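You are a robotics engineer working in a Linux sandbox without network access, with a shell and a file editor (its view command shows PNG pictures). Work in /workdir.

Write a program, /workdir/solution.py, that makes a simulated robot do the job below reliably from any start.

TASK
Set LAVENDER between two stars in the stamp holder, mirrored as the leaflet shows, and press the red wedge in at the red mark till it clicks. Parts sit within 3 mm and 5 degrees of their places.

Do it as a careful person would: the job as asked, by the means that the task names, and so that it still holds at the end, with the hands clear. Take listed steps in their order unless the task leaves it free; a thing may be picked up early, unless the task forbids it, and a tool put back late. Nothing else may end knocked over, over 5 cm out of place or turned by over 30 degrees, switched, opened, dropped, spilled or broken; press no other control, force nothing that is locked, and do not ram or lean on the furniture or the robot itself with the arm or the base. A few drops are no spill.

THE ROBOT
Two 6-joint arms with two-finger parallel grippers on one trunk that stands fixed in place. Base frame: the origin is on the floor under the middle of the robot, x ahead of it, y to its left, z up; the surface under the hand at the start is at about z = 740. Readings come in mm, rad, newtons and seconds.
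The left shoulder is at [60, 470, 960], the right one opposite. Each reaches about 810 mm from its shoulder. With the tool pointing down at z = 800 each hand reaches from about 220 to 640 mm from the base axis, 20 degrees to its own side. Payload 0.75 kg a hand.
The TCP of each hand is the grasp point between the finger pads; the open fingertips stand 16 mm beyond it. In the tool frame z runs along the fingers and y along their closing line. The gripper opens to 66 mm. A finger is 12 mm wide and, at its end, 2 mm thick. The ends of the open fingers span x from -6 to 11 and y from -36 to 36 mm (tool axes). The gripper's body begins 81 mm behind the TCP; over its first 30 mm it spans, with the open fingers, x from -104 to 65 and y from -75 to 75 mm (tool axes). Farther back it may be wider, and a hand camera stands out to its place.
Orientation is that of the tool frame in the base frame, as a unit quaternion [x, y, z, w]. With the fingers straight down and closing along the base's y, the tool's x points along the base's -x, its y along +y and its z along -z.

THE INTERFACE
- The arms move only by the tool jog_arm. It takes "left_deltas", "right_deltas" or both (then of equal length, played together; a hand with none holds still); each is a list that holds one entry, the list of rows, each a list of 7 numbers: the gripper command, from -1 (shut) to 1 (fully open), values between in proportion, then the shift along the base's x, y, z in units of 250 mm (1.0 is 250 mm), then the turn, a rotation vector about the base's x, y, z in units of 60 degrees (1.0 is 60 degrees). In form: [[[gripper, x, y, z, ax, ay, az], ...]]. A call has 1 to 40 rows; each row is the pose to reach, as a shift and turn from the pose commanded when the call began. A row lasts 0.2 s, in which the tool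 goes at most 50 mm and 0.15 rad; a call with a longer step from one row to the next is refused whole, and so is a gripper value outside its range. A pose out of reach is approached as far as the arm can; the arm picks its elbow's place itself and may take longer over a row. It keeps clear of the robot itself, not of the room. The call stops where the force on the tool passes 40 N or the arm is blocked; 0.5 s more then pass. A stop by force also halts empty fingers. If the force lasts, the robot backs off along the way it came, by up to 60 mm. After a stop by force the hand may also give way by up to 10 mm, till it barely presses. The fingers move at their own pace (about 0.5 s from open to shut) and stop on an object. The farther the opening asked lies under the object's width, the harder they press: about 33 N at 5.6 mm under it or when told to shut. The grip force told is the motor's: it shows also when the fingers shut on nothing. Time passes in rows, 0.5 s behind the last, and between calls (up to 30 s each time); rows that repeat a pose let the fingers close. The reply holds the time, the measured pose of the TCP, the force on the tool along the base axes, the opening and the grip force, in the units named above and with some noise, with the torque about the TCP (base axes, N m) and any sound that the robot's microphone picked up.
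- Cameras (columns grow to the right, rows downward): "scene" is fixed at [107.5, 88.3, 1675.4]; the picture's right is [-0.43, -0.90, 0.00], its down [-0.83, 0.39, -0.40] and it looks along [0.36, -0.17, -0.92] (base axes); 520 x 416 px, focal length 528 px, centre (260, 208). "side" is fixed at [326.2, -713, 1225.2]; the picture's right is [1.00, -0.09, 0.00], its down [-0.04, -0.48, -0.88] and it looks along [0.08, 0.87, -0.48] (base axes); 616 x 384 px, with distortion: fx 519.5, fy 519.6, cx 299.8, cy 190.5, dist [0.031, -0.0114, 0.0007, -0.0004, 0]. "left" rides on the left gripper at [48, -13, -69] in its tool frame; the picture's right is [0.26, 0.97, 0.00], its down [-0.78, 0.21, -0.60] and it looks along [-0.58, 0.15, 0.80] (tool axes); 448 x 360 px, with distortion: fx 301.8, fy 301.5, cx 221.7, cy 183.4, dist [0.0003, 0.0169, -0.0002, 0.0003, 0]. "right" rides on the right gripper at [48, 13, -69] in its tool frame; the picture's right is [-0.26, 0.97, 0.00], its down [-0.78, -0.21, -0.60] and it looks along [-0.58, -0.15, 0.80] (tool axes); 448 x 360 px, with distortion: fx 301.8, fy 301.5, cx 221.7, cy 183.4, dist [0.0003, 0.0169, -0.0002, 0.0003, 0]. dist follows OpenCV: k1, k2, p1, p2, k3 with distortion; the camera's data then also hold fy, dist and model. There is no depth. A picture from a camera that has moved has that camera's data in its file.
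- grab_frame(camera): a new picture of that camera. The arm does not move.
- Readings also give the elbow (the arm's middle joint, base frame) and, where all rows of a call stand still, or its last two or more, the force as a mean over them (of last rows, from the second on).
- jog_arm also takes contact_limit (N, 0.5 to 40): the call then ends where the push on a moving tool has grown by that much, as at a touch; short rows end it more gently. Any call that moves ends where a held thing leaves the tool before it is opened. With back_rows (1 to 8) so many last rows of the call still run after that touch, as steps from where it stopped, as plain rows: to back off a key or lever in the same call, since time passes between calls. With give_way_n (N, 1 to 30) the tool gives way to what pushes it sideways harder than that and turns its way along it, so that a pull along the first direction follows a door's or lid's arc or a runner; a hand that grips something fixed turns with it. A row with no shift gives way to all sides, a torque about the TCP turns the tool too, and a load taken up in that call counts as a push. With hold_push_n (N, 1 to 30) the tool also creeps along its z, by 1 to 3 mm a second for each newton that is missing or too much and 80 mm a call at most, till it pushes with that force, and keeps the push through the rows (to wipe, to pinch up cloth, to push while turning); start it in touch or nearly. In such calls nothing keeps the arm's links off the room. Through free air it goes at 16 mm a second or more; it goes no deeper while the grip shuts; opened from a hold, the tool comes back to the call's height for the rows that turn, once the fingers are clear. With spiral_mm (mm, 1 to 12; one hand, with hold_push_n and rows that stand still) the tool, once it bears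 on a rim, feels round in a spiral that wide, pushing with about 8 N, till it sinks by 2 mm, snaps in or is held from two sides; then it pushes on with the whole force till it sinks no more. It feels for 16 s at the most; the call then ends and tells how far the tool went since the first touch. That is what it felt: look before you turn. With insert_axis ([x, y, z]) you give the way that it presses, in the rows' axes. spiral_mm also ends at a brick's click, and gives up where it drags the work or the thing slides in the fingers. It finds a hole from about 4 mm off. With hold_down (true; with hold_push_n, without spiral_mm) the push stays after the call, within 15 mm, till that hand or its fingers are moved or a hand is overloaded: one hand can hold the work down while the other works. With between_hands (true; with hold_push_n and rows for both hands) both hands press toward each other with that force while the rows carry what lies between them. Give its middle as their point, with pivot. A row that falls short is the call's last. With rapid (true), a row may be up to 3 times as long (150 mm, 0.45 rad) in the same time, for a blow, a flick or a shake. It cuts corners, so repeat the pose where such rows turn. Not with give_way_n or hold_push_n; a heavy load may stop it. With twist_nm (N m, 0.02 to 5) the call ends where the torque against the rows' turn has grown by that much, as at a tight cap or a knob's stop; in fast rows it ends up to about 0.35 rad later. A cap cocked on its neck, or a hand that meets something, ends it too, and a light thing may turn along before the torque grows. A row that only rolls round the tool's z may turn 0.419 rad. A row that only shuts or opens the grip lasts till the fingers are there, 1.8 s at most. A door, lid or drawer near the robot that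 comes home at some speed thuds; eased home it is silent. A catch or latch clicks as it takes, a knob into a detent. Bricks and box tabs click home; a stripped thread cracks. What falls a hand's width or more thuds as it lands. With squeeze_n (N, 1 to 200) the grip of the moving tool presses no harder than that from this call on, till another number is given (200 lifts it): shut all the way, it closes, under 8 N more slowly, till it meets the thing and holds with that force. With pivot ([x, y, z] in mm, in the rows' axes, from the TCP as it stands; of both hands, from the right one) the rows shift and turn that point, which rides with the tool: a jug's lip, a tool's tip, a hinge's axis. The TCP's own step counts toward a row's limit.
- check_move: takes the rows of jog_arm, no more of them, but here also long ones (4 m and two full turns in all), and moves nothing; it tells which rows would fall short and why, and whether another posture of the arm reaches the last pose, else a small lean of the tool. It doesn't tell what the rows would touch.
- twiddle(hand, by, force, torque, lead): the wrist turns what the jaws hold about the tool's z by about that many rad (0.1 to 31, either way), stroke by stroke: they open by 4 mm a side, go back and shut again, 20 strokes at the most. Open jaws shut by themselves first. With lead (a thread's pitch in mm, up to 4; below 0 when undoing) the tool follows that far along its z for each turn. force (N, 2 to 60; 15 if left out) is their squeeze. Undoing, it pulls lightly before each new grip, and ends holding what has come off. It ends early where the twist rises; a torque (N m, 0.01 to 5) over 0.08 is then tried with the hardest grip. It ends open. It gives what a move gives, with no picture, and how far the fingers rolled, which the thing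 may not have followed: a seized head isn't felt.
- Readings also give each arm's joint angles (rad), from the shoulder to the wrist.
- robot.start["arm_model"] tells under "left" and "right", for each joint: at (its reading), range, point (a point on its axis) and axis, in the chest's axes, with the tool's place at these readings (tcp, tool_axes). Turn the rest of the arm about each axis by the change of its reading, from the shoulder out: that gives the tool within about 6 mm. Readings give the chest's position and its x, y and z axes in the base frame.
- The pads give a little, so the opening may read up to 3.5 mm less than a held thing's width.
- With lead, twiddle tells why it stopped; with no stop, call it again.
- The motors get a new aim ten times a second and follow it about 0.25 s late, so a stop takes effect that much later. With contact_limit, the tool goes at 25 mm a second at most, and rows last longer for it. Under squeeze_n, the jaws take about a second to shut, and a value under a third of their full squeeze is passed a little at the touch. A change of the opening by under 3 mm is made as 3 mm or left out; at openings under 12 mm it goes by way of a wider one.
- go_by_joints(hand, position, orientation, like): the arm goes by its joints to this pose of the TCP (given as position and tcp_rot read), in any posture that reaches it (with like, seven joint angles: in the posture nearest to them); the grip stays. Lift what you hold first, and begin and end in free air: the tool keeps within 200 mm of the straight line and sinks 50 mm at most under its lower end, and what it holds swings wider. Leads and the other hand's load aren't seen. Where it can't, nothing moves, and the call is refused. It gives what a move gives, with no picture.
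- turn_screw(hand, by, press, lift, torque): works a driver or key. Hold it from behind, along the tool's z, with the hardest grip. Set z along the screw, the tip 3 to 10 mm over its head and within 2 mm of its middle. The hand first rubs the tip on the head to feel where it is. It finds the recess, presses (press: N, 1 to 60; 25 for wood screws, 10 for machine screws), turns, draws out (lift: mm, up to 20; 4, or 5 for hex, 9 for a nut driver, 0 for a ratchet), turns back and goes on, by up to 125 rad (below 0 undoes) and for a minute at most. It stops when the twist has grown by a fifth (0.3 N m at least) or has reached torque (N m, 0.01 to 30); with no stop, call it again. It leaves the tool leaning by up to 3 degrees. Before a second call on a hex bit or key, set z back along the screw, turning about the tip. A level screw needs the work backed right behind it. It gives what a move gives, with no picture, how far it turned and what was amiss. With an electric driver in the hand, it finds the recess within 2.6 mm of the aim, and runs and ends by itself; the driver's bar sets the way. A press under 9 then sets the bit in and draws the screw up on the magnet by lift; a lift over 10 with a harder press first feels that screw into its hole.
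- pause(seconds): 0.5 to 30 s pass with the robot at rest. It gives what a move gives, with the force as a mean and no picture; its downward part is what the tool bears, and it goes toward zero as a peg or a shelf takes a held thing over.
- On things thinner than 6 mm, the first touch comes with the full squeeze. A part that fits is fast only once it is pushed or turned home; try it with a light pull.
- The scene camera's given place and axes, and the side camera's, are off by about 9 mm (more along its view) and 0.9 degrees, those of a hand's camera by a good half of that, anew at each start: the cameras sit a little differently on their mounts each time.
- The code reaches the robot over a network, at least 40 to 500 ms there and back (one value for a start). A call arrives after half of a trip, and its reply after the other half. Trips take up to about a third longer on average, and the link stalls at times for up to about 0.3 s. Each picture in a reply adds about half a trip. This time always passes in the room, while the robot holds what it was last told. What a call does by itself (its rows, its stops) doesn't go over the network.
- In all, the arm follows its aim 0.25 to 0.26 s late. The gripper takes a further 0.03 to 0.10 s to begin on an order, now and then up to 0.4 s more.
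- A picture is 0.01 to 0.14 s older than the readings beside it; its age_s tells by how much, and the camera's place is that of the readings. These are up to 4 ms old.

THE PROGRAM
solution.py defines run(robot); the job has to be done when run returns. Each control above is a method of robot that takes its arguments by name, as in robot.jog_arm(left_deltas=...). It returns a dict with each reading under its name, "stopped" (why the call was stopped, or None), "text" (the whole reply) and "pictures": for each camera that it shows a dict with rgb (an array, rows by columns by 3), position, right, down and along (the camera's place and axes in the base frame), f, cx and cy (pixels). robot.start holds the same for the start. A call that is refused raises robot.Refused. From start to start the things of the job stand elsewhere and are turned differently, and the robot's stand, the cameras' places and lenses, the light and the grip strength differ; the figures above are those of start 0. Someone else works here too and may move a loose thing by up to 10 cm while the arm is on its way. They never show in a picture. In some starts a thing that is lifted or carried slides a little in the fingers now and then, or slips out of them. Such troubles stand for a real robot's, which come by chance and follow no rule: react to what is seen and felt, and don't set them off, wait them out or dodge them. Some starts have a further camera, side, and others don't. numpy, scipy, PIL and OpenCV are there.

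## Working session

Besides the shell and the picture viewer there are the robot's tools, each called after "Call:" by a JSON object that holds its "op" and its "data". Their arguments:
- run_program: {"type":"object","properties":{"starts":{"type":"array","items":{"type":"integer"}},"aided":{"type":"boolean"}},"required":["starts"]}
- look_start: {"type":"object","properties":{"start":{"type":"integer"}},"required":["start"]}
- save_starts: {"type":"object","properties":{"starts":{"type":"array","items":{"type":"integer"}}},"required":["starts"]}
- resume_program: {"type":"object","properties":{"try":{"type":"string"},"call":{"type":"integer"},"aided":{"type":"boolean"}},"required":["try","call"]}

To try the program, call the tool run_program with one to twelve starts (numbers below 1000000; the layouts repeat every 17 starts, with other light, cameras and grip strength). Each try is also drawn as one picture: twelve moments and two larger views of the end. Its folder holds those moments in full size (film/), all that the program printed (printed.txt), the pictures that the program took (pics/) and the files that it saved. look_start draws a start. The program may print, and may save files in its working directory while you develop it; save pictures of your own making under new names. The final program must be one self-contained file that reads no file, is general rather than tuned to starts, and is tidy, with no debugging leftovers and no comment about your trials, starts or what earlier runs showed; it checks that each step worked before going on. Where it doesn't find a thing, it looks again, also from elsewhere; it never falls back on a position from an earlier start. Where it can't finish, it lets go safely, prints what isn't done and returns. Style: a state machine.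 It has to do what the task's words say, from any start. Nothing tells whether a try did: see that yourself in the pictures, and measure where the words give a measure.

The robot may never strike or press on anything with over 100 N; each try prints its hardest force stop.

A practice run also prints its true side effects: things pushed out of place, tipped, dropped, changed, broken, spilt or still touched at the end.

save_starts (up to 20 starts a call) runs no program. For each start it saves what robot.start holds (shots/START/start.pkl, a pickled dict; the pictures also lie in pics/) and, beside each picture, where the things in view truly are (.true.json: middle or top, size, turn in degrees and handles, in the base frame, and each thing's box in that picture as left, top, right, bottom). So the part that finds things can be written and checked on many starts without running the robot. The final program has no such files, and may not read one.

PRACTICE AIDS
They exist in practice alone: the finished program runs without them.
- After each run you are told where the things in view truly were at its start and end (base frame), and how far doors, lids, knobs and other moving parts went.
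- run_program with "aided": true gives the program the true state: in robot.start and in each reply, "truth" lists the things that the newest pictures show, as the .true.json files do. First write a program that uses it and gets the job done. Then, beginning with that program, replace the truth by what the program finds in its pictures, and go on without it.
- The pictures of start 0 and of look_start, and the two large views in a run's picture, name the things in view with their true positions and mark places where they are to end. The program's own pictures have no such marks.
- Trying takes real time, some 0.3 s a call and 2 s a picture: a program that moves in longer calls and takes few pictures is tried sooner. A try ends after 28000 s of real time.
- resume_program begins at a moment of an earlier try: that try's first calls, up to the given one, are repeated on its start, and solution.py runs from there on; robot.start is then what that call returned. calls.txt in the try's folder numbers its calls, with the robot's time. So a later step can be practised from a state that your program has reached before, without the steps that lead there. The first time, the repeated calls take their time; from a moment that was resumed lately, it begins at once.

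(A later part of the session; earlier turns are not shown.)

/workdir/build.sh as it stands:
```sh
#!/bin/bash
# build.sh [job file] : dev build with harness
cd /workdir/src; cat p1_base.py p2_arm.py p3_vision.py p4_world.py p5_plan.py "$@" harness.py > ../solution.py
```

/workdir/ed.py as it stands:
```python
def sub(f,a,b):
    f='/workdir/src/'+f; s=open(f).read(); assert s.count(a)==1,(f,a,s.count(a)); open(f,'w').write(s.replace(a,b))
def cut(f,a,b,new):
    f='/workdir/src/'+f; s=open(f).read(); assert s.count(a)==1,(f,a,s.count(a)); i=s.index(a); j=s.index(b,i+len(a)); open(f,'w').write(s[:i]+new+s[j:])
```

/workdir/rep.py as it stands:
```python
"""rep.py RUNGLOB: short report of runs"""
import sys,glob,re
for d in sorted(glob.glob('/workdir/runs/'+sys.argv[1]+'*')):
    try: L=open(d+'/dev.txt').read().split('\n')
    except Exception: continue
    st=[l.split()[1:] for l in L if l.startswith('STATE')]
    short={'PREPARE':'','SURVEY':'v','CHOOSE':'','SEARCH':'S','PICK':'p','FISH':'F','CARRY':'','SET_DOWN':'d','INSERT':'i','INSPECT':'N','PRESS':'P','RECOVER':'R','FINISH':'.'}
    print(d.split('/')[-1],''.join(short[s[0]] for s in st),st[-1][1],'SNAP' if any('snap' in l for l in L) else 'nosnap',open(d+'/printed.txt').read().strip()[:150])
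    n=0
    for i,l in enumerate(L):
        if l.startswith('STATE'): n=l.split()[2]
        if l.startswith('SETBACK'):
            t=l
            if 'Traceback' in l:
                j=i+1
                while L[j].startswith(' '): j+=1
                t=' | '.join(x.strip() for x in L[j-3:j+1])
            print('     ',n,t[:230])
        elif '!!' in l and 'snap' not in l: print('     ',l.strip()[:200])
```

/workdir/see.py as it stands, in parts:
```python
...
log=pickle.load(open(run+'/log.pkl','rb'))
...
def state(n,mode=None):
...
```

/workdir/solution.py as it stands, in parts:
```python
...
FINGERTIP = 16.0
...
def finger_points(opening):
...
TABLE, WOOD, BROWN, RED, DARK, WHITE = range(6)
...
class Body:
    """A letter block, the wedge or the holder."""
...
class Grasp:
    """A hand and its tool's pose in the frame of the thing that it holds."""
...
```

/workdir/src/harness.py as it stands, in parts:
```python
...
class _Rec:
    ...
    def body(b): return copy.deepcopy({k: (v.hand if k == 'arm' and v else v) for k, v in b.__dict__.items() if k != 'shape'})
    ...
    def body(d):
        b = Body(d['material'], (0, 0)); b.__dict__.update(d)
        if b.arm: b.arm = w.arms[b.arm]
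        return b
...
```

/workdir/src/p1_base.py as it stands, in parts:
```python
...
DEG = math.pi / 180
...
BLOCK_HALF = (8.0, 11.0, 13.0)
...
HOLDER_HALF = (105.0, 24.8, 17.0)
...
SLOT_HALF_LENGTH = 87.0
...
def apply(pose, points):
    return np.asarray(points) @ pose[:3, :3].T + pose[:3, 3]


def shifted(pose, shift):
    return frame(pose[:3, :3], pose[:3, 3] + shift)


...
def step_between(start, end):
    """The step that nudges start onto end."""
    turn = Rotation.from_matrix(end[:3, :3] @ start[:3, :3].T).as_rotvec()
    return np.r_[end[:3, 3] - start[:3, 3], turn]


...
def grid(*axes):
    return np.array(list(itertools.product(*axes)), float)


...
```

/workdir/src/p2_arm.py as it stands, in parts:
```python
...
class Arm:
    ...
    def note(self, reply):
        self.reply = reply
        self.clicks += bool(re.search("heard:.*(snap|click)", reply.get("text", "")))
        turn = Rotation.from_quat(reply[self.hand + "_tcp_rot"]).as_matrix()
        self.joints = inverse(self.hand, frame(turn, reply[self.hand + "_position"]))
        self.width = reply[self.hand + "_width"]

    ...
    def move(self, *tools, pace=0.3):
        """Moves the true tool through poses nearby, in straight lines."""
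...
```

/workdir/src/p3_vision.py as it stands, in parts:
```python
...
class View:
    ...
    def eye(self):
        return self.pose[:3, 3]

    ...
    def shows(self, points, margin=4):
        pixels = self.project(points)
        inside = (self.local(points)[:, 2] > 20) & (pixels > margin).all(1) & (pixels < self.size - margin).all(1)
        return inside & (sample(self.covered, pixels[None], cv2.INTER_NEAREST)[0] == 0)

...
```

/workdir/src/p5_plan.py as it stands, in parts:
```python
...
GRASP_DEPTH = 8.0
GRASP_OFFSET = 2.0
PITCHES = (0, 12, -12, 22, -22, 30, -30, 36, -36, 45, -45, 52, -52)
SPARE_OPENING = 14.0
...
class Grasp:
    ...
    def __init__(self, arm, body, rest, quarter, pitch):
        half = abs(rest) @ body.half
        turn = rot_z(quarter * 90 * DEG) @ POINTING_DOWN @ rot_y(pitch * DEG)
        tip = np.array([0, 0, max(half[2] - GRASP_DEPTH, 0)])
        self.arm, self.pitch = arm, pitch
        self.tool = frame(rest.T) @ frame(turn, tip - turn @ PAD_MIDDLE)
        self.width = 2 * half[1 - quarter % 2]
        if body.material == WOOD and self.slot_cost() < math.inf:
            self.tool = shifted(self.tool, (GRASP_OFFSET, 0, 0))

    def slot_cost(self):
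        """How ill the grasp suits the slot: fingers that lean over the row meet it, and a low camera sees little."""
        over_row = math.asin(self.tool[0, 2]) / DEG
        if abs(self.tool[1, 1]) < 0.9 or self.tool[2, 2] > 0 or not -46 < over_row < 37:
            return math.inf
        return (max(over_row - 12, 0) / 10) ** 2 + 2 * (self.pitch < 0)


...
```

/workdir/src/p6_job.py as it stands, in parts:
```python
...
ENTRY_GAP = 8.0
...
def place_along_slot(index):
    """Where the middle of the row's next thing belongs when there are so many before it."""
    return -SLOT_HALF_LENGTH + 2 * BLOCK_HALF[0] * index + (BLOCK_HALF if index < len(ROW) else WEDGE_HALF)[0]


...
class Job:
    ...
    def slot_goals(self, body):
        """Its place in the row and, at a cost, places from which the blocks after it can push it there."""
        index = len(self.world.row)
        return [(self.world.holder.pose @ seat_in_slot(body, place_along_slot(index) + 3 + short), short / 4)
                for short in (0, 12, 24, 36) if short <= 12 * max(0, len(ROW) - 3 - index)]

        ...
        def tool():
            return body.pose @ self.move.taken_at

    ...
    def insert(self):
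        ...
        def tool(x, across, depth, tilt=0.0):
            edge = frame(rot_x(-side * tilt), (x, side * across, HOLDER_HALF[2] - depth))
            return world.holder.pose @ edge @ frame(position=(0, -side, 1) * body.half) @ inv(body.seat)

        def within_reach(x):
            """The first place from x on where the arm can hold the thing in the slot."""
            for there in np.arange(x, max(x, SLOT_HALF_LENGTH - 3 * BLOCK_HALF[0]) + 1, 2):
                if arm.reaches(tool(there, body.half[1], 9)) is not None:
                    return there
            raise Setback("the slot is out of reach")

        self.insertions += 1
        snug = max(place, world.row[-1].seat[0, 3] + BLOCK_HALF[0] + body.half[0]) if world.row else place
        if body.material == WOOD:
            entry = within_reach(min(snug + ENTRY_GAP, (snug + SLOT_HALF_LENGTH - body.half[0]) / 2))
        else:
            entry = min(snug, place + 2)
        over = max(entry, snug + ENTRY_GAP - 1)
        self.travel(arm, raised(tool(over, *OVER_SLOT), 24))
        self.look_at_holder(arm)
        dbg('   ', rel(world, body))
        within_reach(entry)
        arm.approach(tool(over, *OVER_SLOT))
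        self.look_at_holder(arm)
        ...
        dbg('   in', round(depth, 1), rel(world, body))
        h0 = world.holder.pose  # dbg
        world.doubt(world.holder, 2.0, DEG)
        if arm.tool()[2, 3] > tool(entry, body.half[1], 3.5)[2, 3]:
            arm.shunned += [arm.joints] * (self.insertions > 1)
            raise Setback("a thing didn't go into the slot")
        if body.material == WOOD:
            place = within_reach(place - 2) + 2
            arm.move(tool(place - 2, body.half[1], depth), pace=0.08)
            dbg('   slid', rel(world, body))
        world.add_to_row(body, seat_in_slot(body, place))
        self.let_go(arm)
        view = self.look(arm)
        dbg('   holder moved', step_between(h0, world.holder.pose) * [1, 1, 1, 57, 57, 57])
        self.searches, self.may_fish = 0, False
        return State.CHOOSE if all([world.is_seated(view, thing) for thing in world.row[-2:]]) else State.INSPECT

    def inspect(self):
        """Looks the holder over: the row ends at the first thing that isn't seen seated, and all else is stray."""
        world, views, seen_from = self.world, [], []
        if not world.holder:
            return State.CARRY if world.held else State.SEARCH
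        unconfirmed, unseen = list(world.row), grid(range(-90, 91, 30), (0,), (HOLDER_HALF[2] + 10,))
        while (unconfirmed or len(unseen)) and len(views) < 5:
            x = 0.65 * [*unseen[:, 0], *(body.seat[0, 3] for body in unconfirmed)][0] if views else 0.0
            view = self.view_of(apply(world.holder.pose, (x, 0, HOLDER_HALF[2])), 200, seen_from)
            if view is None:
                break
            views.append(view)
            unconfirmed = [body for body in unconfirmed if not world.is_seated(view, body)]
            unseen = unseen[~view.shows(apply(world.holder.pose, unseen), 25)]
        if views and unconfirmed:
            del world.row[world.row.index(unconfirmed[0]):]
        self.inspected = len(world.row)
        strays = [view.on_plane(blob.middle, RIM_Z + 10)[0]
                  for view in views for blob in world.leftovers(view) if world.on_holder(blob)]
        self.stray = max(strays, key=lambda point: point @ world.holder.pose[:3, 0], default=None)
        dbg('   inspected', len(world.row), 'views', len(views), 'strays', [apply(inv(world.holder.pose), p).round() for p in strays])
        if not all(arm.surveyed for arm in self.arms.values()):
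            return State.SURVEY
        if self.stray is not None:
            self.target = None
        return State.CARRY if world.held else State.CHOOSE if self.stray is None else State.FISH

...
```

View /workdir/v/a.png

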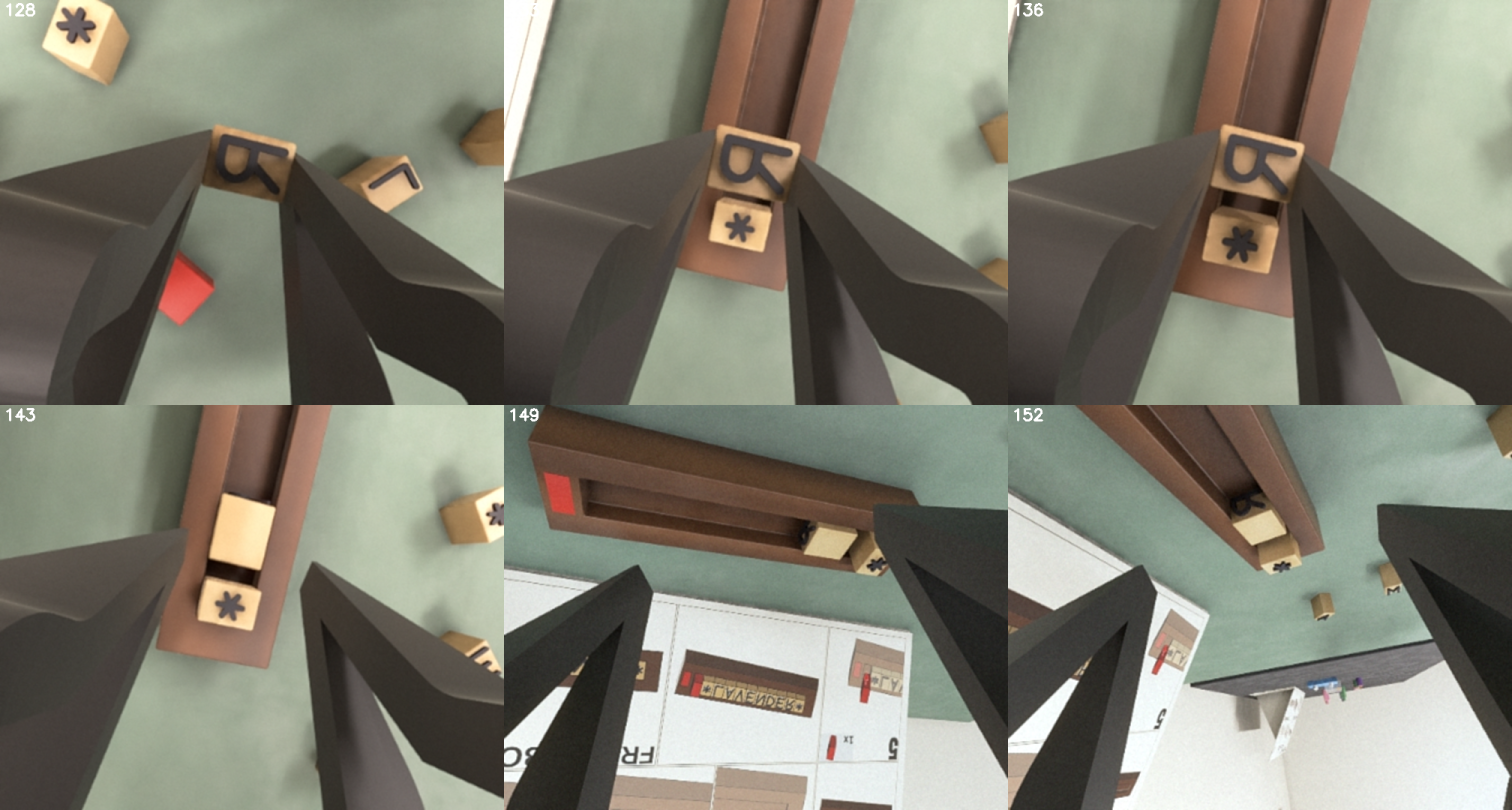

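```bash
cd /workdir && cat > /tmp/a.py <<'E'
import sys
sys.argv=['x','017_start0']
exec(open('/workdir/see.py').read())
w,v=state(136)
H=w.holder.pose; arm=w.arms['left']; seat=w.held.seat
cmd=None
for n in range(134,144):
    k,a,o=log[n]
    if k=='grab_frame': continue
    arm.note(o)
    L=inv(H)@arm.tool()@seat
    print(n,k,len(list(a.values())[0][0]) if k=='jog_arm' else '',o['clock'],apply(L,(0,0,-13))-(0,0,17),step_between(np.eye(4),L)[3:]/DEG,np.array(o['left_wrist_force'])@H[:3,:3],o['left_width'],o['left_gripper_force'])
print(inv(H)@arm.tool()); print(seat)
print(log[139][2]['text'])
E
python /tmp/a.py; ls runs/017_start0 runs/017_start0/film
```

```text
134 jog_arm 6 261.6 [-53.51   3.6    7.7 ] [ 9.45 -1.49 -0.01] [-2.48 -3.56  2.2 ] 20.8 33.4
135 pause  262.8 [-53.41   3.59   7.6 ] [ 9.49 -1.49 -0.17] [-3.84 -3.14  0.8 ] 20.8 32.8
137 jog_arm 22 268.3 [-54.98   0.18  -9.05] [-0.05  0.18  0.23] [-8.75 -8.64  1.7 ] 20.8 32.7
138 jog_arm 1 269.2 [-54.78   0.25  -8.82] [-0.09  0.    0.32] [-8.78 -9.45  1.1 ] 20.8 33.7
139 jog_arm 6 271.1 [-62.63  -0.15  -7.03] [ 0.04 -0.26  0.11] [12.18 10.43 -3.4 ] 20.8 33.4
140 jog_arm 2 272.4 [-63.62   0.62  -7.03] [ 0.04 -0.26  0.11] [ 8.76  8.03 -2.6 ] 34.7 0.0
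141 jog_arm 6 274.3 [-64.58   0.82  29.24] [-0.06  0.06 -0.02] [-0.36 -0.35 -4.2 ] 34.7 0.1
142 pause  275.5 [-64.48   1.14  30.12] [0.01 0.16 0.07] [ 0.61  0.01 -2.7 ] 34.7 0.0
[[  0.88  -0.01   0.48 -72.26]
 [  0.    -1.    -0.02   1.58]
 [  0.48   0.02  -0.88  76.5 ]
 [  0.     0.     0.     1.  ]]
[[ 0.88  0.    0.48 -1.  ]
 [-0.01 -1.    0.02  0.09]
 [ 0.48 -0.02 -0.88 18.13]
 [ 0.    0.    0.    1.  ]]
clock: 271.1
left_position: [545.9, 27.0, 796.9]
left_tcp_rot: [0.731, -0.635, 0.187, 0.165]
left_wrist_force: [12.2, -10.4, -3.4]
left_ft_torque: [0.06, 0.05, 0.07]
left_width: 20.8
left_gripper_force: 33.4
left_joint angles: [0.634, 1.107, 0.0, 0.698, 0.424, 1.014, 2.176]
left_elbow: [297.9, 295.9, 1041.0]
right_position: [227.1, -671.2, 1048.2]
right_tcp_rot: [0.423, 0.906, -0.007, 0.011]
right_wrist_force: [0.6, 0.4, 0.4]
right_ft_torque: [-0.01, -0.01, -0.03]
right_width: 35.0
right_gripper_force: 0.0
right_joint angles: [-0.874, -0.339, 0.0, 1.958, -0.003, 1.496, 0.0]
right_elbow: [31.9, -436.9, 1263.2]
left joints allow a turn about the tool's z of: [5.236, -0.873]
chest position: [0.1, 0.1, 959.8]
chest axes: [[1.0, 0.0, 0.0], [0.0, 1.0, 0.0], [0.0, 0.0, 1.0]]
runs/017_start0:
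calls.txt
dev.txt
film
film.png
log.pkl
pics
printed.txt
snap.pkl
solution.py

runs/017_start0/film:
00_0s.png
01_30s.png
02_71s.png
03_105s.png
04_153s.png
05_221s.png
06_283s.png
07_360s.png
08_437s.png
09_491s.png
10_564s.png
11_592s.png
```

```bash
cd /workdir && for r in runs/017_start{1,9,11,12,15} runs/016_start{5,13}; do echo $r; grep -E "^MOVE|^   in |^   slid|holder moved" $r/dev.txt | awk '/^MOVE/{m=$2" "$6" "$7; next} /   in /{printf "%s | %s ", m, $0; next} /slid/{printf "%s", $0; next} {print}' | sed -e 's/bottom//g; s/turn//g; s/  */ /g; s/F \[[^]]*\]//g' | cut -c1-170; done | head -60
```

```text
runs/017_start1
* left 12 | in 11.5 [-71.9 1.9 -11.1] [ 0.1 0. -0.4]  slid [-78.9 1. -12. ] [ 0.1 -0.3 -0.3]  holder moved [-1.13 -0.81 0. 0. 0. -0.31]
R left 12 | in 11.5 [-54.9 1.6 -11. ] [ 0.1 0.1 -0.2]  slid [-62. 0.5 -12.2] [ 0.3 -0.4 -0.1]  holder moved [-0.78 0.6 0. 0. 0. -0.25]
E left 12 | in 11.5 [-39.2 1.1 -12.6] [ 0.1 -0.2 0. ]  slid [-46.2 0.7 -12.4] [ 0.2 -0.3 0.2]  holder moved [-0.58 -1.34 0. 0. 0. -0.46]
D left 12 | in 11.5 [-22.5 1.1 -12.1] [ 0. 0.2 -0.1]  slid [-29.9 1.2 -11.8] [ 0.6 -0. 0. ]  holder moved [-1.14 -0.57 0. 0. 0. -0.52]
N left 36 | in 11.5 [ -4.8 0.4 -11.4] [-0. 0.2 -0.2]  slid [-14.3 0.2 -11.9] [ 0. 0.1 -0.1]  holder moved [-0.87 -0.14 0. 0. 0. -0.03]
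E left 22 | in 11.5 [ 10.6 2.3 -12. ] [ 0.5 -0.1 -0.2]  slid [ 1.8 0.9 -12.1] [0.4 0. 0. ]  holder moved [-0.45 -0.52 0. 0. 0. 0.07]
V left 12 | in 11.5 [ 24.6 2.5 -12.2] [ 0.4 -0.1 -0.1]  slid [ 18.2 -0.1 -12.8] [ 0.2 -0.3 0.3]  holder moved [-0.63 -0.23 0. 0. 0. 0.36]
A left 12 | in 11.5 [ 41.9 2.7 -11.4] [ 0.2 -0. -0.2]  slid [ 33.6 1.6 -12.7] [ 0.8 -0.1 0.1]  holder moved [-1.56 -0.03 0. 0. 0. 1.51]
L left 0 | in 11.5 [ 58.6 2. -12.6] [ 0.5 -0.1 0.1]  slid [ 50.1 1.7 -12.6] [ 0.7 -0.3 -0. ]  holder moved [-1.37 0.25 0. 0. 0. 0.65]
* left 0 | in 11.5 [ 72. 2.1 -11.7] [ 0.1 0.2 -0.2]  slid [ 65.9 1.4 -12.1] [0.3 0.2 0.1]  holder moved [-1.03 0.13 0. 0. 0. 0.43]
None left 45 | in 11.5 [ 79. 1.3 -10.8] [ 0.4 0.2 -0.3]  holder moved [-0.99 -0.51 0. 0. 0. 0.19]
runs/017_start9
* left 12 | in 11.5 [-70.7 -2.2 -13.5] [-0.2 -0. 0.1]  slid [-77.5 -2.5 -12.1] [-0.3 -0.1 -0.3]  holder moved [-2.37 0.34 0. 0. 0. 0.6 ]
R left 0 | in 11.5 [-52.5 -0.2 -11.5] [ 0.1 0.2 -0. ]  slid [-63.4 -0.7 -11.8] [ 0.1 -0.3 -0.1]  holder moved [-0.75 0.09 0. 0. 0. 0.28]
E left 12 | in 11.5 [-40.1 -0.9 -11.5] [-0.2 0.2 0.1]  slid [-47.4 -0.9 -11.6] [-0.1 -0.2 -0. ]  holder moved [-0.6 0.04 0. 0. 0. 0.09]
D left 22 | in 11.5 [-24.3 -0.5 -10.6] [-0. 0. 0.3]  slid [-32. -0.3 -11.1] [0.1 0. 0.3]  holder moved [-0.5 0.08 0. 0. 0. 0.13]
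N left 12 | in 11.5 [ -7.5 -1.3 -12.5] [-0. 0.1 0.1]  slid [-16.3 -1.6 -11.8] [-0.3 -0. 0.1]  holder moved [-1.26 -0.23 0. 0. 0. 0.33]
E 753.] left | in 9.3 [ 9.1 -1. -10.1] [-0.2 0.1 -0.1]  slid [-0.1 -0.9 -8.6] [ 0.1 -0. -0.1]  holder moved [-0.51 -0.32 0. 0. 0. -0.16]
V left 22 | in 11.5 [ 24.7 -0.4 -11.9] [-0. 0.1 0.1]  slid [ 15.8 -0.1 -12.2] [-0.1 -0.1 0.1]  holder moved [-0.1 0.13 0. 0. 0. 0.02]
A left 30 | in 8.0 [40.1 -0.5 -8. ] [-0. 0.2 -0.1]  slid [32.4 -0.8 -7.8] [ 0.2 -0.2 0.1]  holder moved [-0.39 -0.04 0. 0. 0. -0.13]
L left 30 | in 8.0 [58.3 -0.6 -7.5] [-0.2 -0.1 0.2]  slid [48.7 -0.2 -7.4] [-0.2 -0.3 -0.2]  holder moved [-0.41 0.04 0. 0. 0. -0.2 ]
* left 36 | in 9.3 [ 72.2 -0.8 -10.5] [-0.1 0. 0.1]  slid [65. -0.3 -9. ] [-0.2 -0.3 -0. ]  holder moved [-0.24 -0.29 0. 0. 0. -0.3 ]
None 746.] right | in 11.5 [ 80.1 -0.4 -13.2] [-0.2 0.1 0.3]  holder moved [-0.85 -0.08 0. 0. 0. -0.19]
runs/017_start11
* left 0 | in 11.5 [-72. 1.6 -12.8] [0.1 0.1 0. ]  slid [-77.8 1.6 -11.2] [0.1 0.2 0.3]  holder moved [-1.06 0.25 0. 0. 0. -0.94]
R left 0 | in 11.5 [-52.9 0.6 -12.4] [0. 0. 0.1]  slid [-63.1 0. -11.6] [-0.1 -0.2 0.2]  holder moved [-0.88 -0.07 0. 0. 0. -0.37]
E left 0 | in 11.5 [-39.4 0.2 -12.4] [-0.2 0.1 -0.1]  slid [-48. -0.2 -11.2] [-0.3 -0.4 -0.1]  holder moved [-1.57 -0.01 0. 0. 0. -0.2 ]
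D left 0 | in 11.5 [-22.3 0.4 -10.9] [ 0.1 -0.3 0.2]  slid [-31.2 0. -10.3] [-0.1 -0.4 0.4]  holder moved [-1.44 1. 0. 0. 0. -0.39]
N left 12 | in 11.5 [ -7.2 1. -12.5] [ 0. 0.2 -0.1]  slid [-14.8 0.6 -11. ] [ 0. -0.2 0.3]  holder moved [ 0.14 0.22 0. 0. 0. -0.1 ]
E left 0 | in 11.5 [ 10.5 0.1 -11.9] [-0.3 0. 0. ]  slid [ 0.6 0.4 -9.9] [-0.3 -0.1 0.1]  holder moved [ 0.2 -0.74 0. 0. 0. -0.24]
V left 12 | in 11.5 [ 24.7 0.8 -11.8] [-0. 0.4 0. ]  slid [ 16. -0.1 -11.9] [0. 0.3 0.1]  holder moved [-0.72 0.21 0. 0. 0. 0.23]
A left 12 | in 11.5 [ 40.2 1. -11.9] [0.3 0. 0.1]  slid [ 32.1 0.6 -11.5] [ 0. -0.1 -0. ]  holder moved [0.51 0.91 0. 0. 0. 0.02]
L left 12 | in 11.5 [ 56.1 1. -11.9] [ 0.1 0.3 -0. ]  slid [ 48.3 0.2 -10.6] [-0.1 -0.2 0.2]  holder moved [0.69 0.7 0. 0. 0. 0.21]
* left -22 | in 8.3 [71.3 1.3 -9. ] [ 0.3 0.2 -0. ]  slid [65.5 1. -7.2] [-0. -0.3 0. ]  holder moved [-0.23 0.81 0. 0. 0. 0.19]
None left -22 | in 11.5 [ 79.8 1.2 -10.7] [ 0.1 -0.1 -0. ]  holder moved [-1.44 0.49 0. 0. 0. 0.12]
runs/017_start12
* left 36 | in 11.5 [-51.4 1.1 -10.9] [-0.1 -0. -0. ]  slid [-57.8 0.2 -11. ] [-0.2 -0. 0. ]  holder moved [-0.99 -0.63 0. 0. 0. -0.44]
R left 36 | in 11.5 [-31.8 0.1 -12.1] [-0.1 -0.1 -0.1]  slid [-58.9 -0.1 -11.9] [ 0.2 -0.3 0.1]  holder moved [-0.27 -0.31 0. 0. 0. -0.31]
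E left 36 | in 11.5 [-32.7 0.5 -12.5] [-0.1 -0. 0.1]  slid [-47.2 0. -12.4] [ 0.1 -0.2 -0. ]  holder moved [-0.78 0.16 0. 0. 0. -0.26]
D left 30 | in 11.5 [-23.7 1.7 -11.9] [ 0.3 0.1 -0.1]  slid [-30.8 1.5 -11.9] [ 0.4 -0.1 0.2]  holder moved [-1.53 0.06 0. 0. 0. -0.73]
N left 22 | in 11.5 [ -5.9 0.3 -10.5] [-0.1 0.1 0.2]  slid [-15.7 -1. -11. ] [-0.1 -0.1 0. ]  holder moved [-0.72 -1.15 0. 0. 0. -0.08]
E left 22 | in 11.5 [ 10.4 -0. -11.8] [0. 0.2 0.2]  slid [ 1.2 -0.4 -11.9] [ 0.2 -0.2 0.2]  holder moved [-0.22 -0.5 0. 0. 0. -0.04]
V left 22 | in 10.9 [ 24.4 0.9 -10.2] [-0.1 0.1 -0. ]  slid [ 16.5 -0.5 -11.8] [-0. -0.5 0.1]  holder moved [ 0.25 -1.08 0. 0. 0. 0.2 ]
A left 12 | in 11.5 [ 42. 1.1 -10.7] [ 0. -0.1 -0.1]  slid [ 33.2 0.3 -11.9] [ 0.1 -0.4 -0.1]  holder moved [-0.4 0.88 0. 0. 0. 0.6 ]
L left 22 | in 11.5 [ 57. 1.4 -11. ] [ 0.1 0.1 -0. ]  slid [ 50.6 0.3 -11.1] [ 0.6 -0.1 0.1]  holder moved [-0.35 -0.13 0. 0. 0. 0.24]
* left 30 | in 11.5 [ 72.4 2.2 -12.3] [ 0.2 -0.2 -0.1]  slid [ 65.4 1.9 -12.7] [ 0.4 -0.4 0. ]  holder moved [-1.7 0.37 0. 0. 0. 0.72]
None left 45 | in 11.5 [ 80.2 1.2 -12.9] [ 0.2 -0.2 -0.1]  holder moved [-0.81 0.32 0. 0. 0. 0.49]
runs/017_start15
* 753.] right | in 11.5 [-71. 0.4 -9.8] [ 0.4 -0. 0.3]  slid [-80.3 1.1 -10.6] [0.2 0. 0. ]  holder moved [0.49 0.89 0. 0. 0. 0.05]
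R 753.] right | in 11.5 [-55.8 0.2 -10.2] [-0.1 -0.1 -0.3]  slid [-64.7 1.1 -11.3] [-0. -0. -0.3]  holder moved [ 0.19 1.15 0. 0. 0. -0.18]
E right 36 | in 10.9 [-39.7 0. -9.7] [ 0.1 -0.1 0.2]  slid [-47.3 0.5 -10.3] [0.1 0. 0.2]  holder moved [-0.3 0.21 0. 0. 0. 0.04]
D 753.] right | in 11.5 [-24.7 0.1 -10.7] [0.2 0.3 0.1]  slid [-32.3 -0.1 -11.1] [ 0.2 0. -0.1]  holder moved [0.18 0.05 0. 0. 0. 0.07]
N 753.] right | in 11.5 [ -6.1 0.1 -10.2] [ 0. 0. -0.1]  slid [-16. 1.1 -10.4] [0.1 0.1 0. ]  holder moved [0.42 0.7 0. 0. 0. 0.17]
E right 22 | in 9.2 [ 9.5 -0.7 -9.3] [-0.3 -0.1 -0.1]  slid [ 2.5 0.1 -9.6] [-0.2 -0.4 -0.1]  holder moved [-0.68 -0.4 0. 0. 0. -0.21]
V 753.] right | in 11.5 [ 26.8 -0.3 -11.9] [-0.2 -0. -0.3]  slid [ 18.2 0.3 -12.3] [-0.1 -0.3 -0. ]  holder moved [-0.11 -0.17 0. 0. 0. -0.12]
A right 22 | in 11.3 [ 41.9 -0.6 -12.4] [-0.2 -0.3 0.1]  slid [ 33.7 -0.4 -12.4] [-0.4 -0.4 0.1]  holder moved [-0.43 0.06 0. 0. 0. -0.36]
L 753.] right | in 11.5 [57.5 -1.3 -9. ] [-0.1 -0.2 -0.1]  slid [ 49.5 -0.4 -10. ] [-0.1 -0.3 -0.3]  holder moved [-0.94 0.4 0. 0. 0. -0.21]
* right 12 | in 11.5 [ 71.8 -1.3 -11.1] [-0.1 0.1 -0.2]  slid [ 65.1 -1.2 -11.1] [-0.1 -0.2 -0.3]  holder moved [-1.01 -0.02 0. 0. 0. -0.47]
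None right 45 | in 11.5 [ 79.8 -0.4 -11.4] [-0.1 0.2 0.1]  holder moved [-0.6 0.38 0. 0. 0. -0.09]
```

```bash
cd /workdir && cat > /tmp/b.py <<'E'
import os
os.makedirs('/tmp/rp',exist_ok=True); os.chdir('/tmp/rp')
exec(open('/workdir/solution.py').read())
b=Body(WOOD,(0,0))
for GRASP_DEPTH in (8,7):
  print('depth',GRASP_DEPTH)
  for quarter in (0,2):
    for pitch in (-36,-30,-22,-12,0,12,22,30,36,45):
        row=[]
        for GRASP_OFFSET in (0,2,4,5,6,7,8):
            g=Grasp(None,b,np.eye(3),quarter,pitch)
            b.seat=inv(g.tool)
            x,_,z=(apply(inv(b.seat),finger_points(0.0))+(0,0,13)).T
            # dense edge
            P=np.array([[e,0,FINGERTIP-k] for k in np.arange(0,40,0.25) for e in (-4-0.33*k,8+0.3*k)])
            X,_,Z=(apply(inv(b.seat),P)+(0,0,13)).T
            row.append(f"{min(z.min()-2,z[x<-9].min(initial=99)-14):5.1f}/{Z[X<-8].min(initial=99)-14:4.1f}")
        print(quarter,pitch,round(math.asin(g.tool[0,2])/DEG),*row)
E
python /tmp/b.py
```

```text
depth 8
0 -36 36   5.9/ 2.4   5.9/ 3.8   9.7/ 5.4   9.7/ 6.2   9.7/ 7.0   9.7/ 7.6   9.7/ 8.4
0 -30 30   7.2/ 3.1   7.2/ 5.0  11.5/ 6.8  11.5/ 7.7  11.5/ 8.8  11.5/ 9.7  11.5/10.6
0 -22 22   8.9/ 4.2   8.9/ 6.7  13.6/ 9.1  13.6/10.3  13.6/11.5  13.6/12.8  13.6/14.2
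0 -12 12  10.9/ 5.9  14.6/ 9.5  14.6/13.2  14.6/14.8  14.6/16.6  14.6/18.4  14.6/20.3
0 0 0  13.0/ 9.2  16.0/15.8  16.0/22.5  16.0/25.8  16.0/29.2  16.0/32.5  16.0/35.8
0 12 -12  14.9/25.4  14.9/85.0  14.9/85.0  14.9/85.0  14.9/85.0  14.9/85.0  14.9/85.0
0 22 -22  13.9/85.0  13.9/85.0  13.9/85.0  13.9/85.0  13.9/85.0  13.9/85.0  13.9/85.0
0 30 -30  13.3/85.0  13.3/85.0  13.3/85.0  13.3/85.0  13.3/85.0  13.3/85.0  13.3/85.0
0 36 -36  12.8/85.0  12.8/85.0  12.8/85.0  12.8/85.0  12.8/85.0  12.8/85.0  12.8/85.0
0 45 -45  12.1/85.0  12.1/85.0  12.1/85.0  12.1/85.0  12.1/85.0  12.1/85.0  12.1/85.0
2 -36 -36  12.2/85.0  12.2/85.0  12.2/85.0  12.2/85.0  12.2/85.0  12.2/85.0  12.2/85.0
2 -30 -30  12.8/85.0  12.8/85.0  12.8/85.0  12.8/85.0  12.8/85.0  12.8/85.0  12.8/85.0
2 -22 -22  13.6/85.0  13.6/85.0  13.6/85.0  13.6/85.0  13.6/85.0  13.6/85.0  13.6/85.0
2 -12 -12  14.6/29.2  14.6/85.0  14.6/85.0  14.6/85.0  14.6/85.0  14.6/85.0  14.6/85.0
2 0 0  16.0/11.8  16.0/17.8  16.0/23.8  16.0/26.8  16.0/30.0  16.0/33.0  16.0/36.0
2 12 12  11.0/ 7.4  14.9/10.8  14.9/14.2  14.9/16.0  14.9/17.6  14.9/19.5  14.9/21.3
2 22 22   9.2/ 5.6   9.2/ 7.8  13.9/10.2  13.9/11.4  13.9/12.6  13.9/13.8  13.9/15.0
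2 30 30   7.6/ 4.2   7.6/ 6.0  11.8/ 7.7  11.8/ 8.6  11.8/ 9.7  11.8/10.5  13.3/11.4
2 36 36   6.3/ 3.4   6.3/ 4.8  10.0/ 6.3  10.0/ 7.1  10.0/ 7.7  10.0/ 8.5  10.0/ 9.2
2 45 45   4.4/ 2.2   4.4/ 2.2   4.4/ 2.2   4.4/ 2.2   4.4/ 2.2   4.4/ 2.2   4.4/ 2.2
depth 7
0 -36 36   6.9/ 3.4   6.9/ 4.8  10.7/ 6.4  10.7/ 7.2  10.7/ 8.0  10.7/ 8.6  10.7/ 9.4
0 -30 30   8.2/ 4.1   8.2/ 6.0  12.5/ 7.8  12.5/ 8.7  12.5/ 9.8  12.5/10.7  12.5/11.6
0 -22 22   9.9/ 5.2   9.9/ 7.7  14.6/10.1  14.6/11.3  14.6/12.5  14.6/13.8  14.6/15.2
0 -12 12  11.9/ 6.9  15.6/10.5  15.6/14.2  15.6/15.8  15.6/17.6  15.6/19.4  15.6/21.3
0 0 0  14.0/10.2  17.0/16.8  17.0/23.5  17.0/26.8  17.0/30.2  17.0/33.5  17.0/36.8
0 12 -12  15.9/26.4  15.9/85.0  15.9/85.0  15.9/85.0  15.9/85.0  15.9/85.0  15.9/85.0
0 22 -22  14.9/85.0  14.9/85.0  14.9/85.0  14.9/85.0  14.9/85.0  14.9/85.0  14.9/85.0
0 30 -30  14.2/85.0  14.2/85.0  14.2/85.0  14.3/85.0  14.3/85.0  14.2/85.0  14.3/85.0
0 36 -36  13.8/85.0  13.8/85.0  13.8/85.0  13.8/85.0  13.8/85.0  13.8/85.0  13.8/85.0
0 45 -45  13.1/85.0  13.1/85.0  13.1/85.0  13.1/85.0  13.1/85.0  13.1/85.0  13.1/85.0
2 -36 -36  13.2/85.0  13.2/85.0  13.2/85.0  13.2/85.0  13.2/85.0  13.2/85.0  13.2/85.0
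2 -30 -30  13.8/85.0  13.8/85.0  13.8/85.0  13.8/85.0  13.8/85.0  13.8/85.0  13.8/85.0
2 -22 -22  14.6/85.0  14.6/85.0  14.6/85.0  14.6/85.0  14.6/85.0  14.6/85.0  14.6/85.0
2 -12 -12  15.6/30.2  15.6/85.0  15.6/85.0  15.6/85.0  15.6/85.0  15.6/85.0  15.6/85.0
2 0 0  17.0/12.8  17.0/18.8  17.0/24.8  17.0/27.8  17.0/31.0  17.0/34.0  17.0/37.0
2 12 12  12.0/ 8.4  15.9/11.8  15.9/15.2  15.9/17.0  15.9/18.6  15.9/20.5  15.9/22.3
2 22 22  10.2/ 6.6  10.2/ 8.8  14.9/11.2  14.9/12.4  14.9/13.6  14.9/14.8  14.9/16.0
2 30 30   8.6/ 5.2   8.6/ 7.0  12.8/ 8.7  12.8/ 9.6  12.8/10.7  12.8/11.5  14.2/12.4
2 36 36   7.3/ 4.4   7.3/ 5.8  11.0/ 7.3  11.0/ 8.1  11.0/ 8.7  11.0/ 9.5  11.0/10.2
2 45 45   5.4/ 3.2   5.4/ 3.2   5.4/ 3.2   5.4/ 3.2   5.4/ 3.2   5.4/ 3.2   5.4/ 3.2
```

```bash
cd /workdir && python rep.py 017; for s in 1 11; do grep -B9 -A12 "STATE SEARCH" runs/017_start$s/dev.txt | cut -c1-260; echo ======; done
```

```text
017_start0 vRNpipdpiNRNRNRNRNRNRNRNRNRNRNRNR. 314 nosnap Not done: 2 of 10 blocks are set and the wedge hasn't clicked; OpenCV(4.12.0) /io/opencv/modules/imgproc/src/imgwarp.cpp:1703: error: (-215:Assertion 
      32 SETBACK the holder isn't where it was
      144 File "solution.py", line 403, in sample | return cv2.remap(image, np.ascontiguousarray(pixels, np.float32), None, mode, borderMode=cv2.BORDER_REPLICATE) | ~~~~~~~~~^^^^^^^^^^^^^^^^^^^^^^^^^^^^^^^^^^^^^^^^^^^^^^^^^^^^^^^^^^^^^^^^^^
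      161 File "solution.py", line 403, in sample | return cv2.remap(image, np.ascontiguousarray(pixels, np.float32), None, mode, borderMode=cv2.BORDER_REPLICATE) | ~~~~~~~~~^^^^^^^^^^^^^^^^^^^^^^^^^^^^^^^^^^^^^^^^^^^^^^^^^^^^^^^^^^^^^^^^^^
      176 File "solution.py", line 403, in sample | return cv2.remap(image, np.ascontiguousarray(pixels, np.float32), None, mode, borderMode=cv2.BORDER_REPLICATE) | ~~~~~~~~~^^^^^^^^^^^^^^^^^^^^^^^^^^^^^^^^^^^^^^^^^^^^^^^^^^^^^^^^^^^^^^^^^^
      188 File "solution.py", line 403, in sample | return cv2.remap(image, np.ascontiguousarray(pixels, np.float32), None, mode, borderMode=cv2.BORDER_REPLICATE) | ~~~~~~~~~^^^^^^^^^^^^^^^^^^^^^^^^^^^^^^^^^^^^^^^^^^^^^^^^^^^^^^^^^^^^^^^^^^
      203 File "solution.py", line 403, in sample | return cv2.remap(image, np.ascontiguousarray(pixels, np.float32), None, mode, borderMode=cv2.BORDER_REPLICATE) | ~~~~~~~~~^^^^^^^^^^^^^^^^^^^^^^^^^^^^^^^^^^^^^^^^^^^^^^^^^^^^^^^^^^^^^^^^^^
      215 File "solution.py", line 403, in sample | return cv2.remap(image, np.ascontiguousarray(pixels, np.float32), None, mode, borderMode=cv2.BORDER_REPLICATE) | ~~~~~~~~~^^^^^^^^^^^^^^^^^^^^^^^^^^^^^^^^^^^^^^^^^^^^^^^^^^^^^^^^^^^^^^^^^^
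      230 File "solution.py", line 403, in sample | return cv2.remap(image, np.ascontiguousarray(pixels, np.float32), None, mode, borderMode=cv2.BORDER_REPLICATE) | ~~~~~~~~~^^^^^^^^^^^^^^^^^^^^^^^^^^^^^^^^^^^^^^^^^^^^^^^^^^^^^^^^^^^^^^^^^^
      245 File "solution.py", line 403, in sample | return cv2.remap(image, np.ascontiguousarray(pixels, np.float32), None, mode, borderMode=cv2.BORDER_REPLICATE) | ~~~~~~~~~^^^^^^^^^^^^^^^^^^^^^^^^^^^^^^^^^^^^^^^^^^^^^^^^^^^^^^^^^^^^^^^^^^
      260 File "solution.py", line 403, in sample | return cv2.remap(image, np.ascontiguousarray(pixels, np.float32), None, mode, borderMode=cv2.BORDER_REPLICATE) | ~~~~~~~~~^^^^^^^^^^^^^^^^^^^^^^^^^^^^^^^^^^^^^^^^^^^^^^^^^^^^^^^^^^^^^^^^^^
      272 File "solution.py", line 403, in sample | return cv2.remap(image, np.ascontiguousarray(pixels, np.float32), None, mode, borderMode=cv2.BORDER_REPLICATE) | ~~~~~~~~~^^^^^^^^^^^^^^^^^^^^^^^^^^^^^^^^^^^^^^^^^^^^^^^^^^^^^^^^^^^^^^^^^^
      284 File "solution.py", line 403, in sample | return cv2.remap(image, np.ascontiguousarray(pixels, np.float32), None, mode, borderMode=cv2.BORDER_REPLICATE) | ~~~~~~~~~^^^^^^^^^^^^^^^^^^^^^^^^^^^^^^^^^^^^^^^^^^^^^^^^^^^^^^^^^^^^^^^^^^
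      299 File "solution.py", line 403, in sample | return cv2.remap(image, np.ascontiguousarray(pixels, np.float32), None, mode, borderMode=cv2.BORDER_REPLICATE) | ~~~~~~~~~^^^^^^^^^^^^^^^^^^^^^^^^^^^^^^^^^^^^^^^^^^^^^^^^^^^^^^^^^^^^^^^^^^
017_start1 vpipSNpipipipipipipipipdpiNpiP. 392 SNAP 
017_start11 vpipdpipdpipipdpSNpipdpipipipdpipiNpiNRNP. 534 SNAP 
      498 File "solution.py", line 403, in sample | return cv2.remap(image, np.ascontiguousarray(pixels, np.float32), None, mode, borderMode=cv2.BORDER_REPLICATE) | ~~~~~~~~~^^^^^^^^^^^^^^^^^^^^^^^^^^^^^^^^^^^^^^^^^^^^^^^^^^^^^^^^^^^^^^^^^^
017_start12 vpipipdpipipipdpipdpipipdpipiNpiNP. 464 SNAP 
017_start15 vpipdpipipipipdpipdpipdpipipdpiNpdpiNP. 513 SNAP 
017_start9 vpipipdpipipipdpipipdpipdpiRNdNpipiNpdpiP. 518 SNAP 
      381 SETBACK the slot is out of reach
   holder moved [-1.13 -0.81  0.    0.    0.   -0.31]
   row * 0.98 at -78.0 0.25
STATE CHOOSE 75
MAP H(609,267) E(361,30,0.32) R(406,237,0.23) E(431,-29,0.27) L(437,81,0.20) D(448,203,0.33) N(489,-63,0.13) V(439,500,0.12) A(453,364,0.11) T(499,-6,0.76) P(492,292,0.12) M(497,387,0.31) W(544,77,lying,0.45) *(727,501,0.57)
MOVE R [406. 237. 753.] left 12 cost 2.4 to [610. 207. 775.]
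STATE PICK 75
  look 77 left corr [ 0.5 -0.2  0.7] [-0.  -0.1 -0.2] sup H1.0 D0.9 n 13
STATE CHOOSE 78
MAP H(609,267) E(361,31,0.32) E(431,-29,0.27) L(437,81,0.20) D(448,203,0.55) N(489,-63,0.13) V(439,500,0.12) A(453,364,0.11) T(499,-6,0.76) P(492,292,0.12) M(497,387,0.31) W(544,77,lying,0.45) *(727,501,0.57)
STATE SEARCH 78
  scan 79 n 13 -> 14
  look 82 left corr [0.1 0.3 0.4] [-0.1  0.   0.2] sup H1.0 D0.9 A0.8 P0.8 R1.0 n 14
STATE INSPECT 83
  look 85 left corr [ 0.7  1.1 -0.4] [-0.1  0.2 -0.2] sup H1.0 L0.9 P1.0 W1.0 n 14
   row * 0.97 at -78.0 0.25
  look 89 left corr [-1.2 -1.3  0.1] [ 0.1 -0.2  0. ] sup H1.0 M0.9 *0.9 n 14
   inspected 1 views 2 strays []
STATE CHOOSE 90
MAP H(609,267) E(361,31,0.32) E(430,-28,0.27) L(436,82,0.20) D(448,204,0.45) N(489,-63,0.13) V(439,499,0.12) A(453,364,0.11) T(498,-6,0.76) P(492,292,0.17) M(497,387,0.31) W(544,77,lying,0.61) *(727,500,0.57) R(391,296,0.19)
MOVE R [391. 296. 753.] left 12 cost 2.4 to [610. 207. 775.]
STATE PICK 90
  look 92 left corr [ 0.4  0.3 -0.1] [ 0.   0.  -0.1] sup H1.0 A1.0 P0.7 R1.0 n 14
======
   set down miss [ 0.82  0.89  1.    0.5  -0.02  0.14]
  look 230 right corr [-0.3  0.   0.1] [ 0.1 -0.2  0. ] sup H0.5 *1.0 T1.0 W1.0 L1.0 N0.9 n 11
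STATE CHOOSE 231
MAP H(476,101) *(385,-83,0.33) T(454,-141,0.63) W(436,-25,1.05) P(448,155,0.29) V(496,34,0.10) M(453,250,0.28) A(480,193,0.11) E(565,-6,0.37) L(620,-102,0.16) N(351,2,0.27)
MOVE N [351.   2. 753.] left 0 cost 0.4 to [464. 101. 775.]
STATE PICK 231
  look 236 left corr [ 0.2 -0.2 -0.8] [-0.4 -0.3  0. ] sup H1.0 n 10
STATE CHOOSE 237
MAP H(477,100) *(385,-83,0.33) T(454,-141,0.63) W(436,-25,1.05) P(448,155,0.29) V(496,34,0.10) M(453,250,0.28) A(480,193,0.11) E(565,-6,0.37) L(620,-102,0.16)
STATE SEARCH 237
  scan 239 n 10 -> 11
  look 243 right corr [ 0.  -0.4  0.3] [-0.1  0.1 -0.2] sup H0.7 *0.9 T1.0 W1.0 P0.9 V0.9 E0.8 N1.0 n 11
STATE INSPECT 244
  look 249 left corr [-1.7  1.6  0.1] [0.4 0.1 0.3] sup H0.9 P1.0 M1.0 A1.0 n 11
   row E 0.96 at -45.8 0.0
   row D 0.96 at -30.0 -0.25
  look 252 left corr [0.5 0.7 2.8] [-0.2 -0.1 -0.1] sup H1.0 *0.9 T1.0 W1.0 P0.9 V0.9 E1.0 L1.0 N1.0 n 11
   row * 0.97 at -79.0 0.25
   row R 0.95 at -62.2 0.5
   inspected 4 views 2 strays []
STATE CHOOSE 253
  look 255 left corr [-0.4 -0.9 -1.2] [-0.  0. -0.] sup H0.5 P1.0 M1.0 A1.0 n 11
======
```

```bash
cd /workdir && cp -r src src_old017 && cat > /tmp/e.py <<'E'
import sys; sys.path.insert(0,'/workdir')
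from ed import *
sub('p6_job.py','''        unconfirmed, unseen = list(world.row), grid(range(-90, 91, 30), (0,), (HOLDER_HALF[2] + 10,))
        while (unconfirmed or len(unseen)) and len(views) < 5:
            x = 0.65 * [*unseen[:, 0], *(body.seat[0, 3] for body in unconfirmed)][0] if views else 0.0
''','''        spots = grid(range(-90, 91, 30), (0,), (HOLDER_HALF[2] + 10,))
        unconfirmed, unseen = list(world.row), np.ones(len(spots), bool)
        while (unconfirmed or unseen.any()) and len(views) < 5:
            x = 0.65 * [*spots[unseen, 0], *(body.seat[0, 3] for body in unconfirmed)][0] if views else 0.0
''')
sub('p6_job.py','''            unseen = unseen[~view.shows(apply(world.holder.pose, unseen), 25)]
''','''            unseen &= ~view.shows(apply(world.holder.pose, spots), 25)
''')
sub('p5_plan.py','''GRASP_OFFSET = 2.0
''','')
sub('p5_plan.py','''        if body.material == WOOD and self.slot_cost() < math.inf:
            self.tool = shifted(self.tool, (GRASP_OFFSET, 0, 0))

    def slot_cost(self):
        """How ill the grasp suits the slot: fingers that lean over the row meet it, and a low camera sees little."""
        over_row = math.asin(self.tool[0, 2]) / DEG
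        if abs(self.tool[1, 1]) < 0.9 or self.tool[2, 2] > 0 or not -46 < over_row < 37:
            return math.inf
        return (max(over_row - 12, 0) / 10) ** 2 + 2 * (self.pitch < 0)
''','''        self.over_row = math.asin(self.tool[0, 2]) / DEG
        if body.material == WOOD and self.slot_cost() < math.inf:
            self.tool = shifted(self.tool, (max(self.over_row / 5, 2), 0, 0))

    def slot_cost(self):
        """How ill the grasp suits the slot.

        Fingers that lean over the row have to hold a block near its far side, and a low camera sees little.
        """
        if abs(self.tool[1, 1]) < 0.9 or self.tool[2, 2] > 0 or not -46 < self.over_row < 37:
            return math.inf
        return (max(self.over_row - 12, 0) / 10) ** 2 + 2 * (self.pitch < 0)
''')
sub('p6_job.py','''        def within_reach(x):
            """The first place from x on where the arm can hold the thing in the slot."""
            for there in np.arange(x, max(x, SLOT_HALF_LENGTH - 3 * BLOCK_HALF[0]) + 1, 2):
''','''        def within_reach(x, leeway=0):
            """The first place from x on, or else just before x, where the arm can hold the thing in the slot."""
            onward = np.arange(x, max(x, SLOT_HALF_LENGTH - 3 * BLOCK_HALF[0]) + 1, 2)
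            for there in (*onward, *(x - np.arange(leeway + 1))):
''')
sub('p6_job.py','''            entry = within_reach(min(snug + ENTRY_GAP, (snug + SLOT_HALF_LENGTH - body.half[0]) / 2))
''','''            gap = min(ENTRY_GAP, (SLOT_HALF_LENGTH - body.half[0] - snug) / 2)
            entry = within_reach(snug + gap, gap - 4)
''')
sub('p6_job.py','''            arm.move(tool(place - 2, body.half[1], depth), pace=0.08)
''','''            arm.move(*(tool(x, body.half[1], depth) for x in (place - 2, place)), pace=0.08)
''')
sub('p6_job.py','''place_along_slot(index) + 3 + short''','''place_along_slot(index) + 4 + short''')
E
python /tmp/e.py && ./build.sh p6_job.py && grep -n "def insert" -A52 src/p6_job.py
```

```text
341:    def insert(self):
342-        world, body = self.world, self.world.held
343-        arm, place = body.arm, place_along_slot(len(world.row))
344-        side = np.sign(apply(inv(world.holder.pose), SHOULDER[arm.hand])[1])
345-
346-        def tool(x, across, depth, tilt=0.0):
347-            edge = frame(rot_x(-side * tilt), (x, side * across, HOLDER_HALF[2] - depth))
348-            return world.holder.pose @ edge @ frame(position=(0, -side, 1) * body.half) @ inv(body.seat)
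349-
350-        def within_reach(x, leeway=0):
351-            """The first place from x on, or else just before x, where the arm can hold the thing in the slot."""
352-            onward = np.arange(x, max(x, SLOT_HALF_LENGTH - 3 * BLOCK_HALF[0]) + 1, 2)
353-            for there in (*onward, *(x - np.arange(leeway + 1))):
354-                if arm.reaches(tool(there, body.half[1], 9)) is not None:
355-                    return there
356-            raise Setback("the slot is out of reach")
357-
358-        self.insertions += 1
359-        snug = max(place, world.row[-1].seat[0, 3] + BLOCK_HALF[0] + body.half[0]) if world.row else place
360-        if body.material == WOOD:
361-            gap = min(ENTRY_GAP, (SLOT_HALF_LENGTH - body.half[0] - snug) / 2)
362-            entry = within_reach(snug + gap, gap - 4)
363-        else:
364-            entry = min(snug, place + 2)
365-        over = max(entry, snug + ENTRY_GAP - 1)
366-        self.travel(arm, raised(tool(over, *OVER_SLOT), 24))
367-        self.look_at_holder(arm)
368-        dbg('   ', rel(world, body))
369-        within_reach(entry)
370-        arm.approach(tool(over, *OVER_SLOT))
371-        self.look_at_holder(arm)
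372-        dbg('   ', rel(world, body))
373-        if norm(step_between(arm.tool(), tool(entry, *OVER_SLOT))[:2]) > 1.5:
374-            arm.approach(tool(entry, *OVER_SLOT))
375-            dbg('   again', rel(world, body))
376-        depth = depth_in_slot(body)
377-        arm.move(*(tool(entry, *stage) for stage in INTO_SLOT), tool(entry, body.half[1], depth), pace=0.08)
378-        dbg('   in', round(depth, 1), rel(world, body))
379-        h0 = world.holder.pose  # dbg
380-        world.doubt(world.holder, 2.0, DEG)
381-        if arm.tool()[2, 3] > tool(entry, body.half[1], 3.5)[2, 3]:
382-            arm.shunned += [arm.joints] * (self.insertions > 1)
383-            raise Setback("a thing didn't go into the slot")
384-        if body.material == WOOD:
385-            place = within_reach(place - 2) + 2
386-            arm.move(*(tool(x, body.half[1], depth) for x in (place - 2, place)), pace=0.08)
387-            dbg('   slid', rel(world, body))
388-        world.add_to_row(body, seat_in_slot(body, place))
389-        self.let_go(arm)
390-        view = self.look(arm)
391-        dbg('   holder moved', step_between(h0, world.holder.pose) * [1, 1, 1, 57, 57, 57])
392-        self.searches, self.may_fish = 0, False
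393-        return State.CHOOSE if all([world.is_seated(view, thing) for thing in world.row[-2:]]) else State.INSPECT
```

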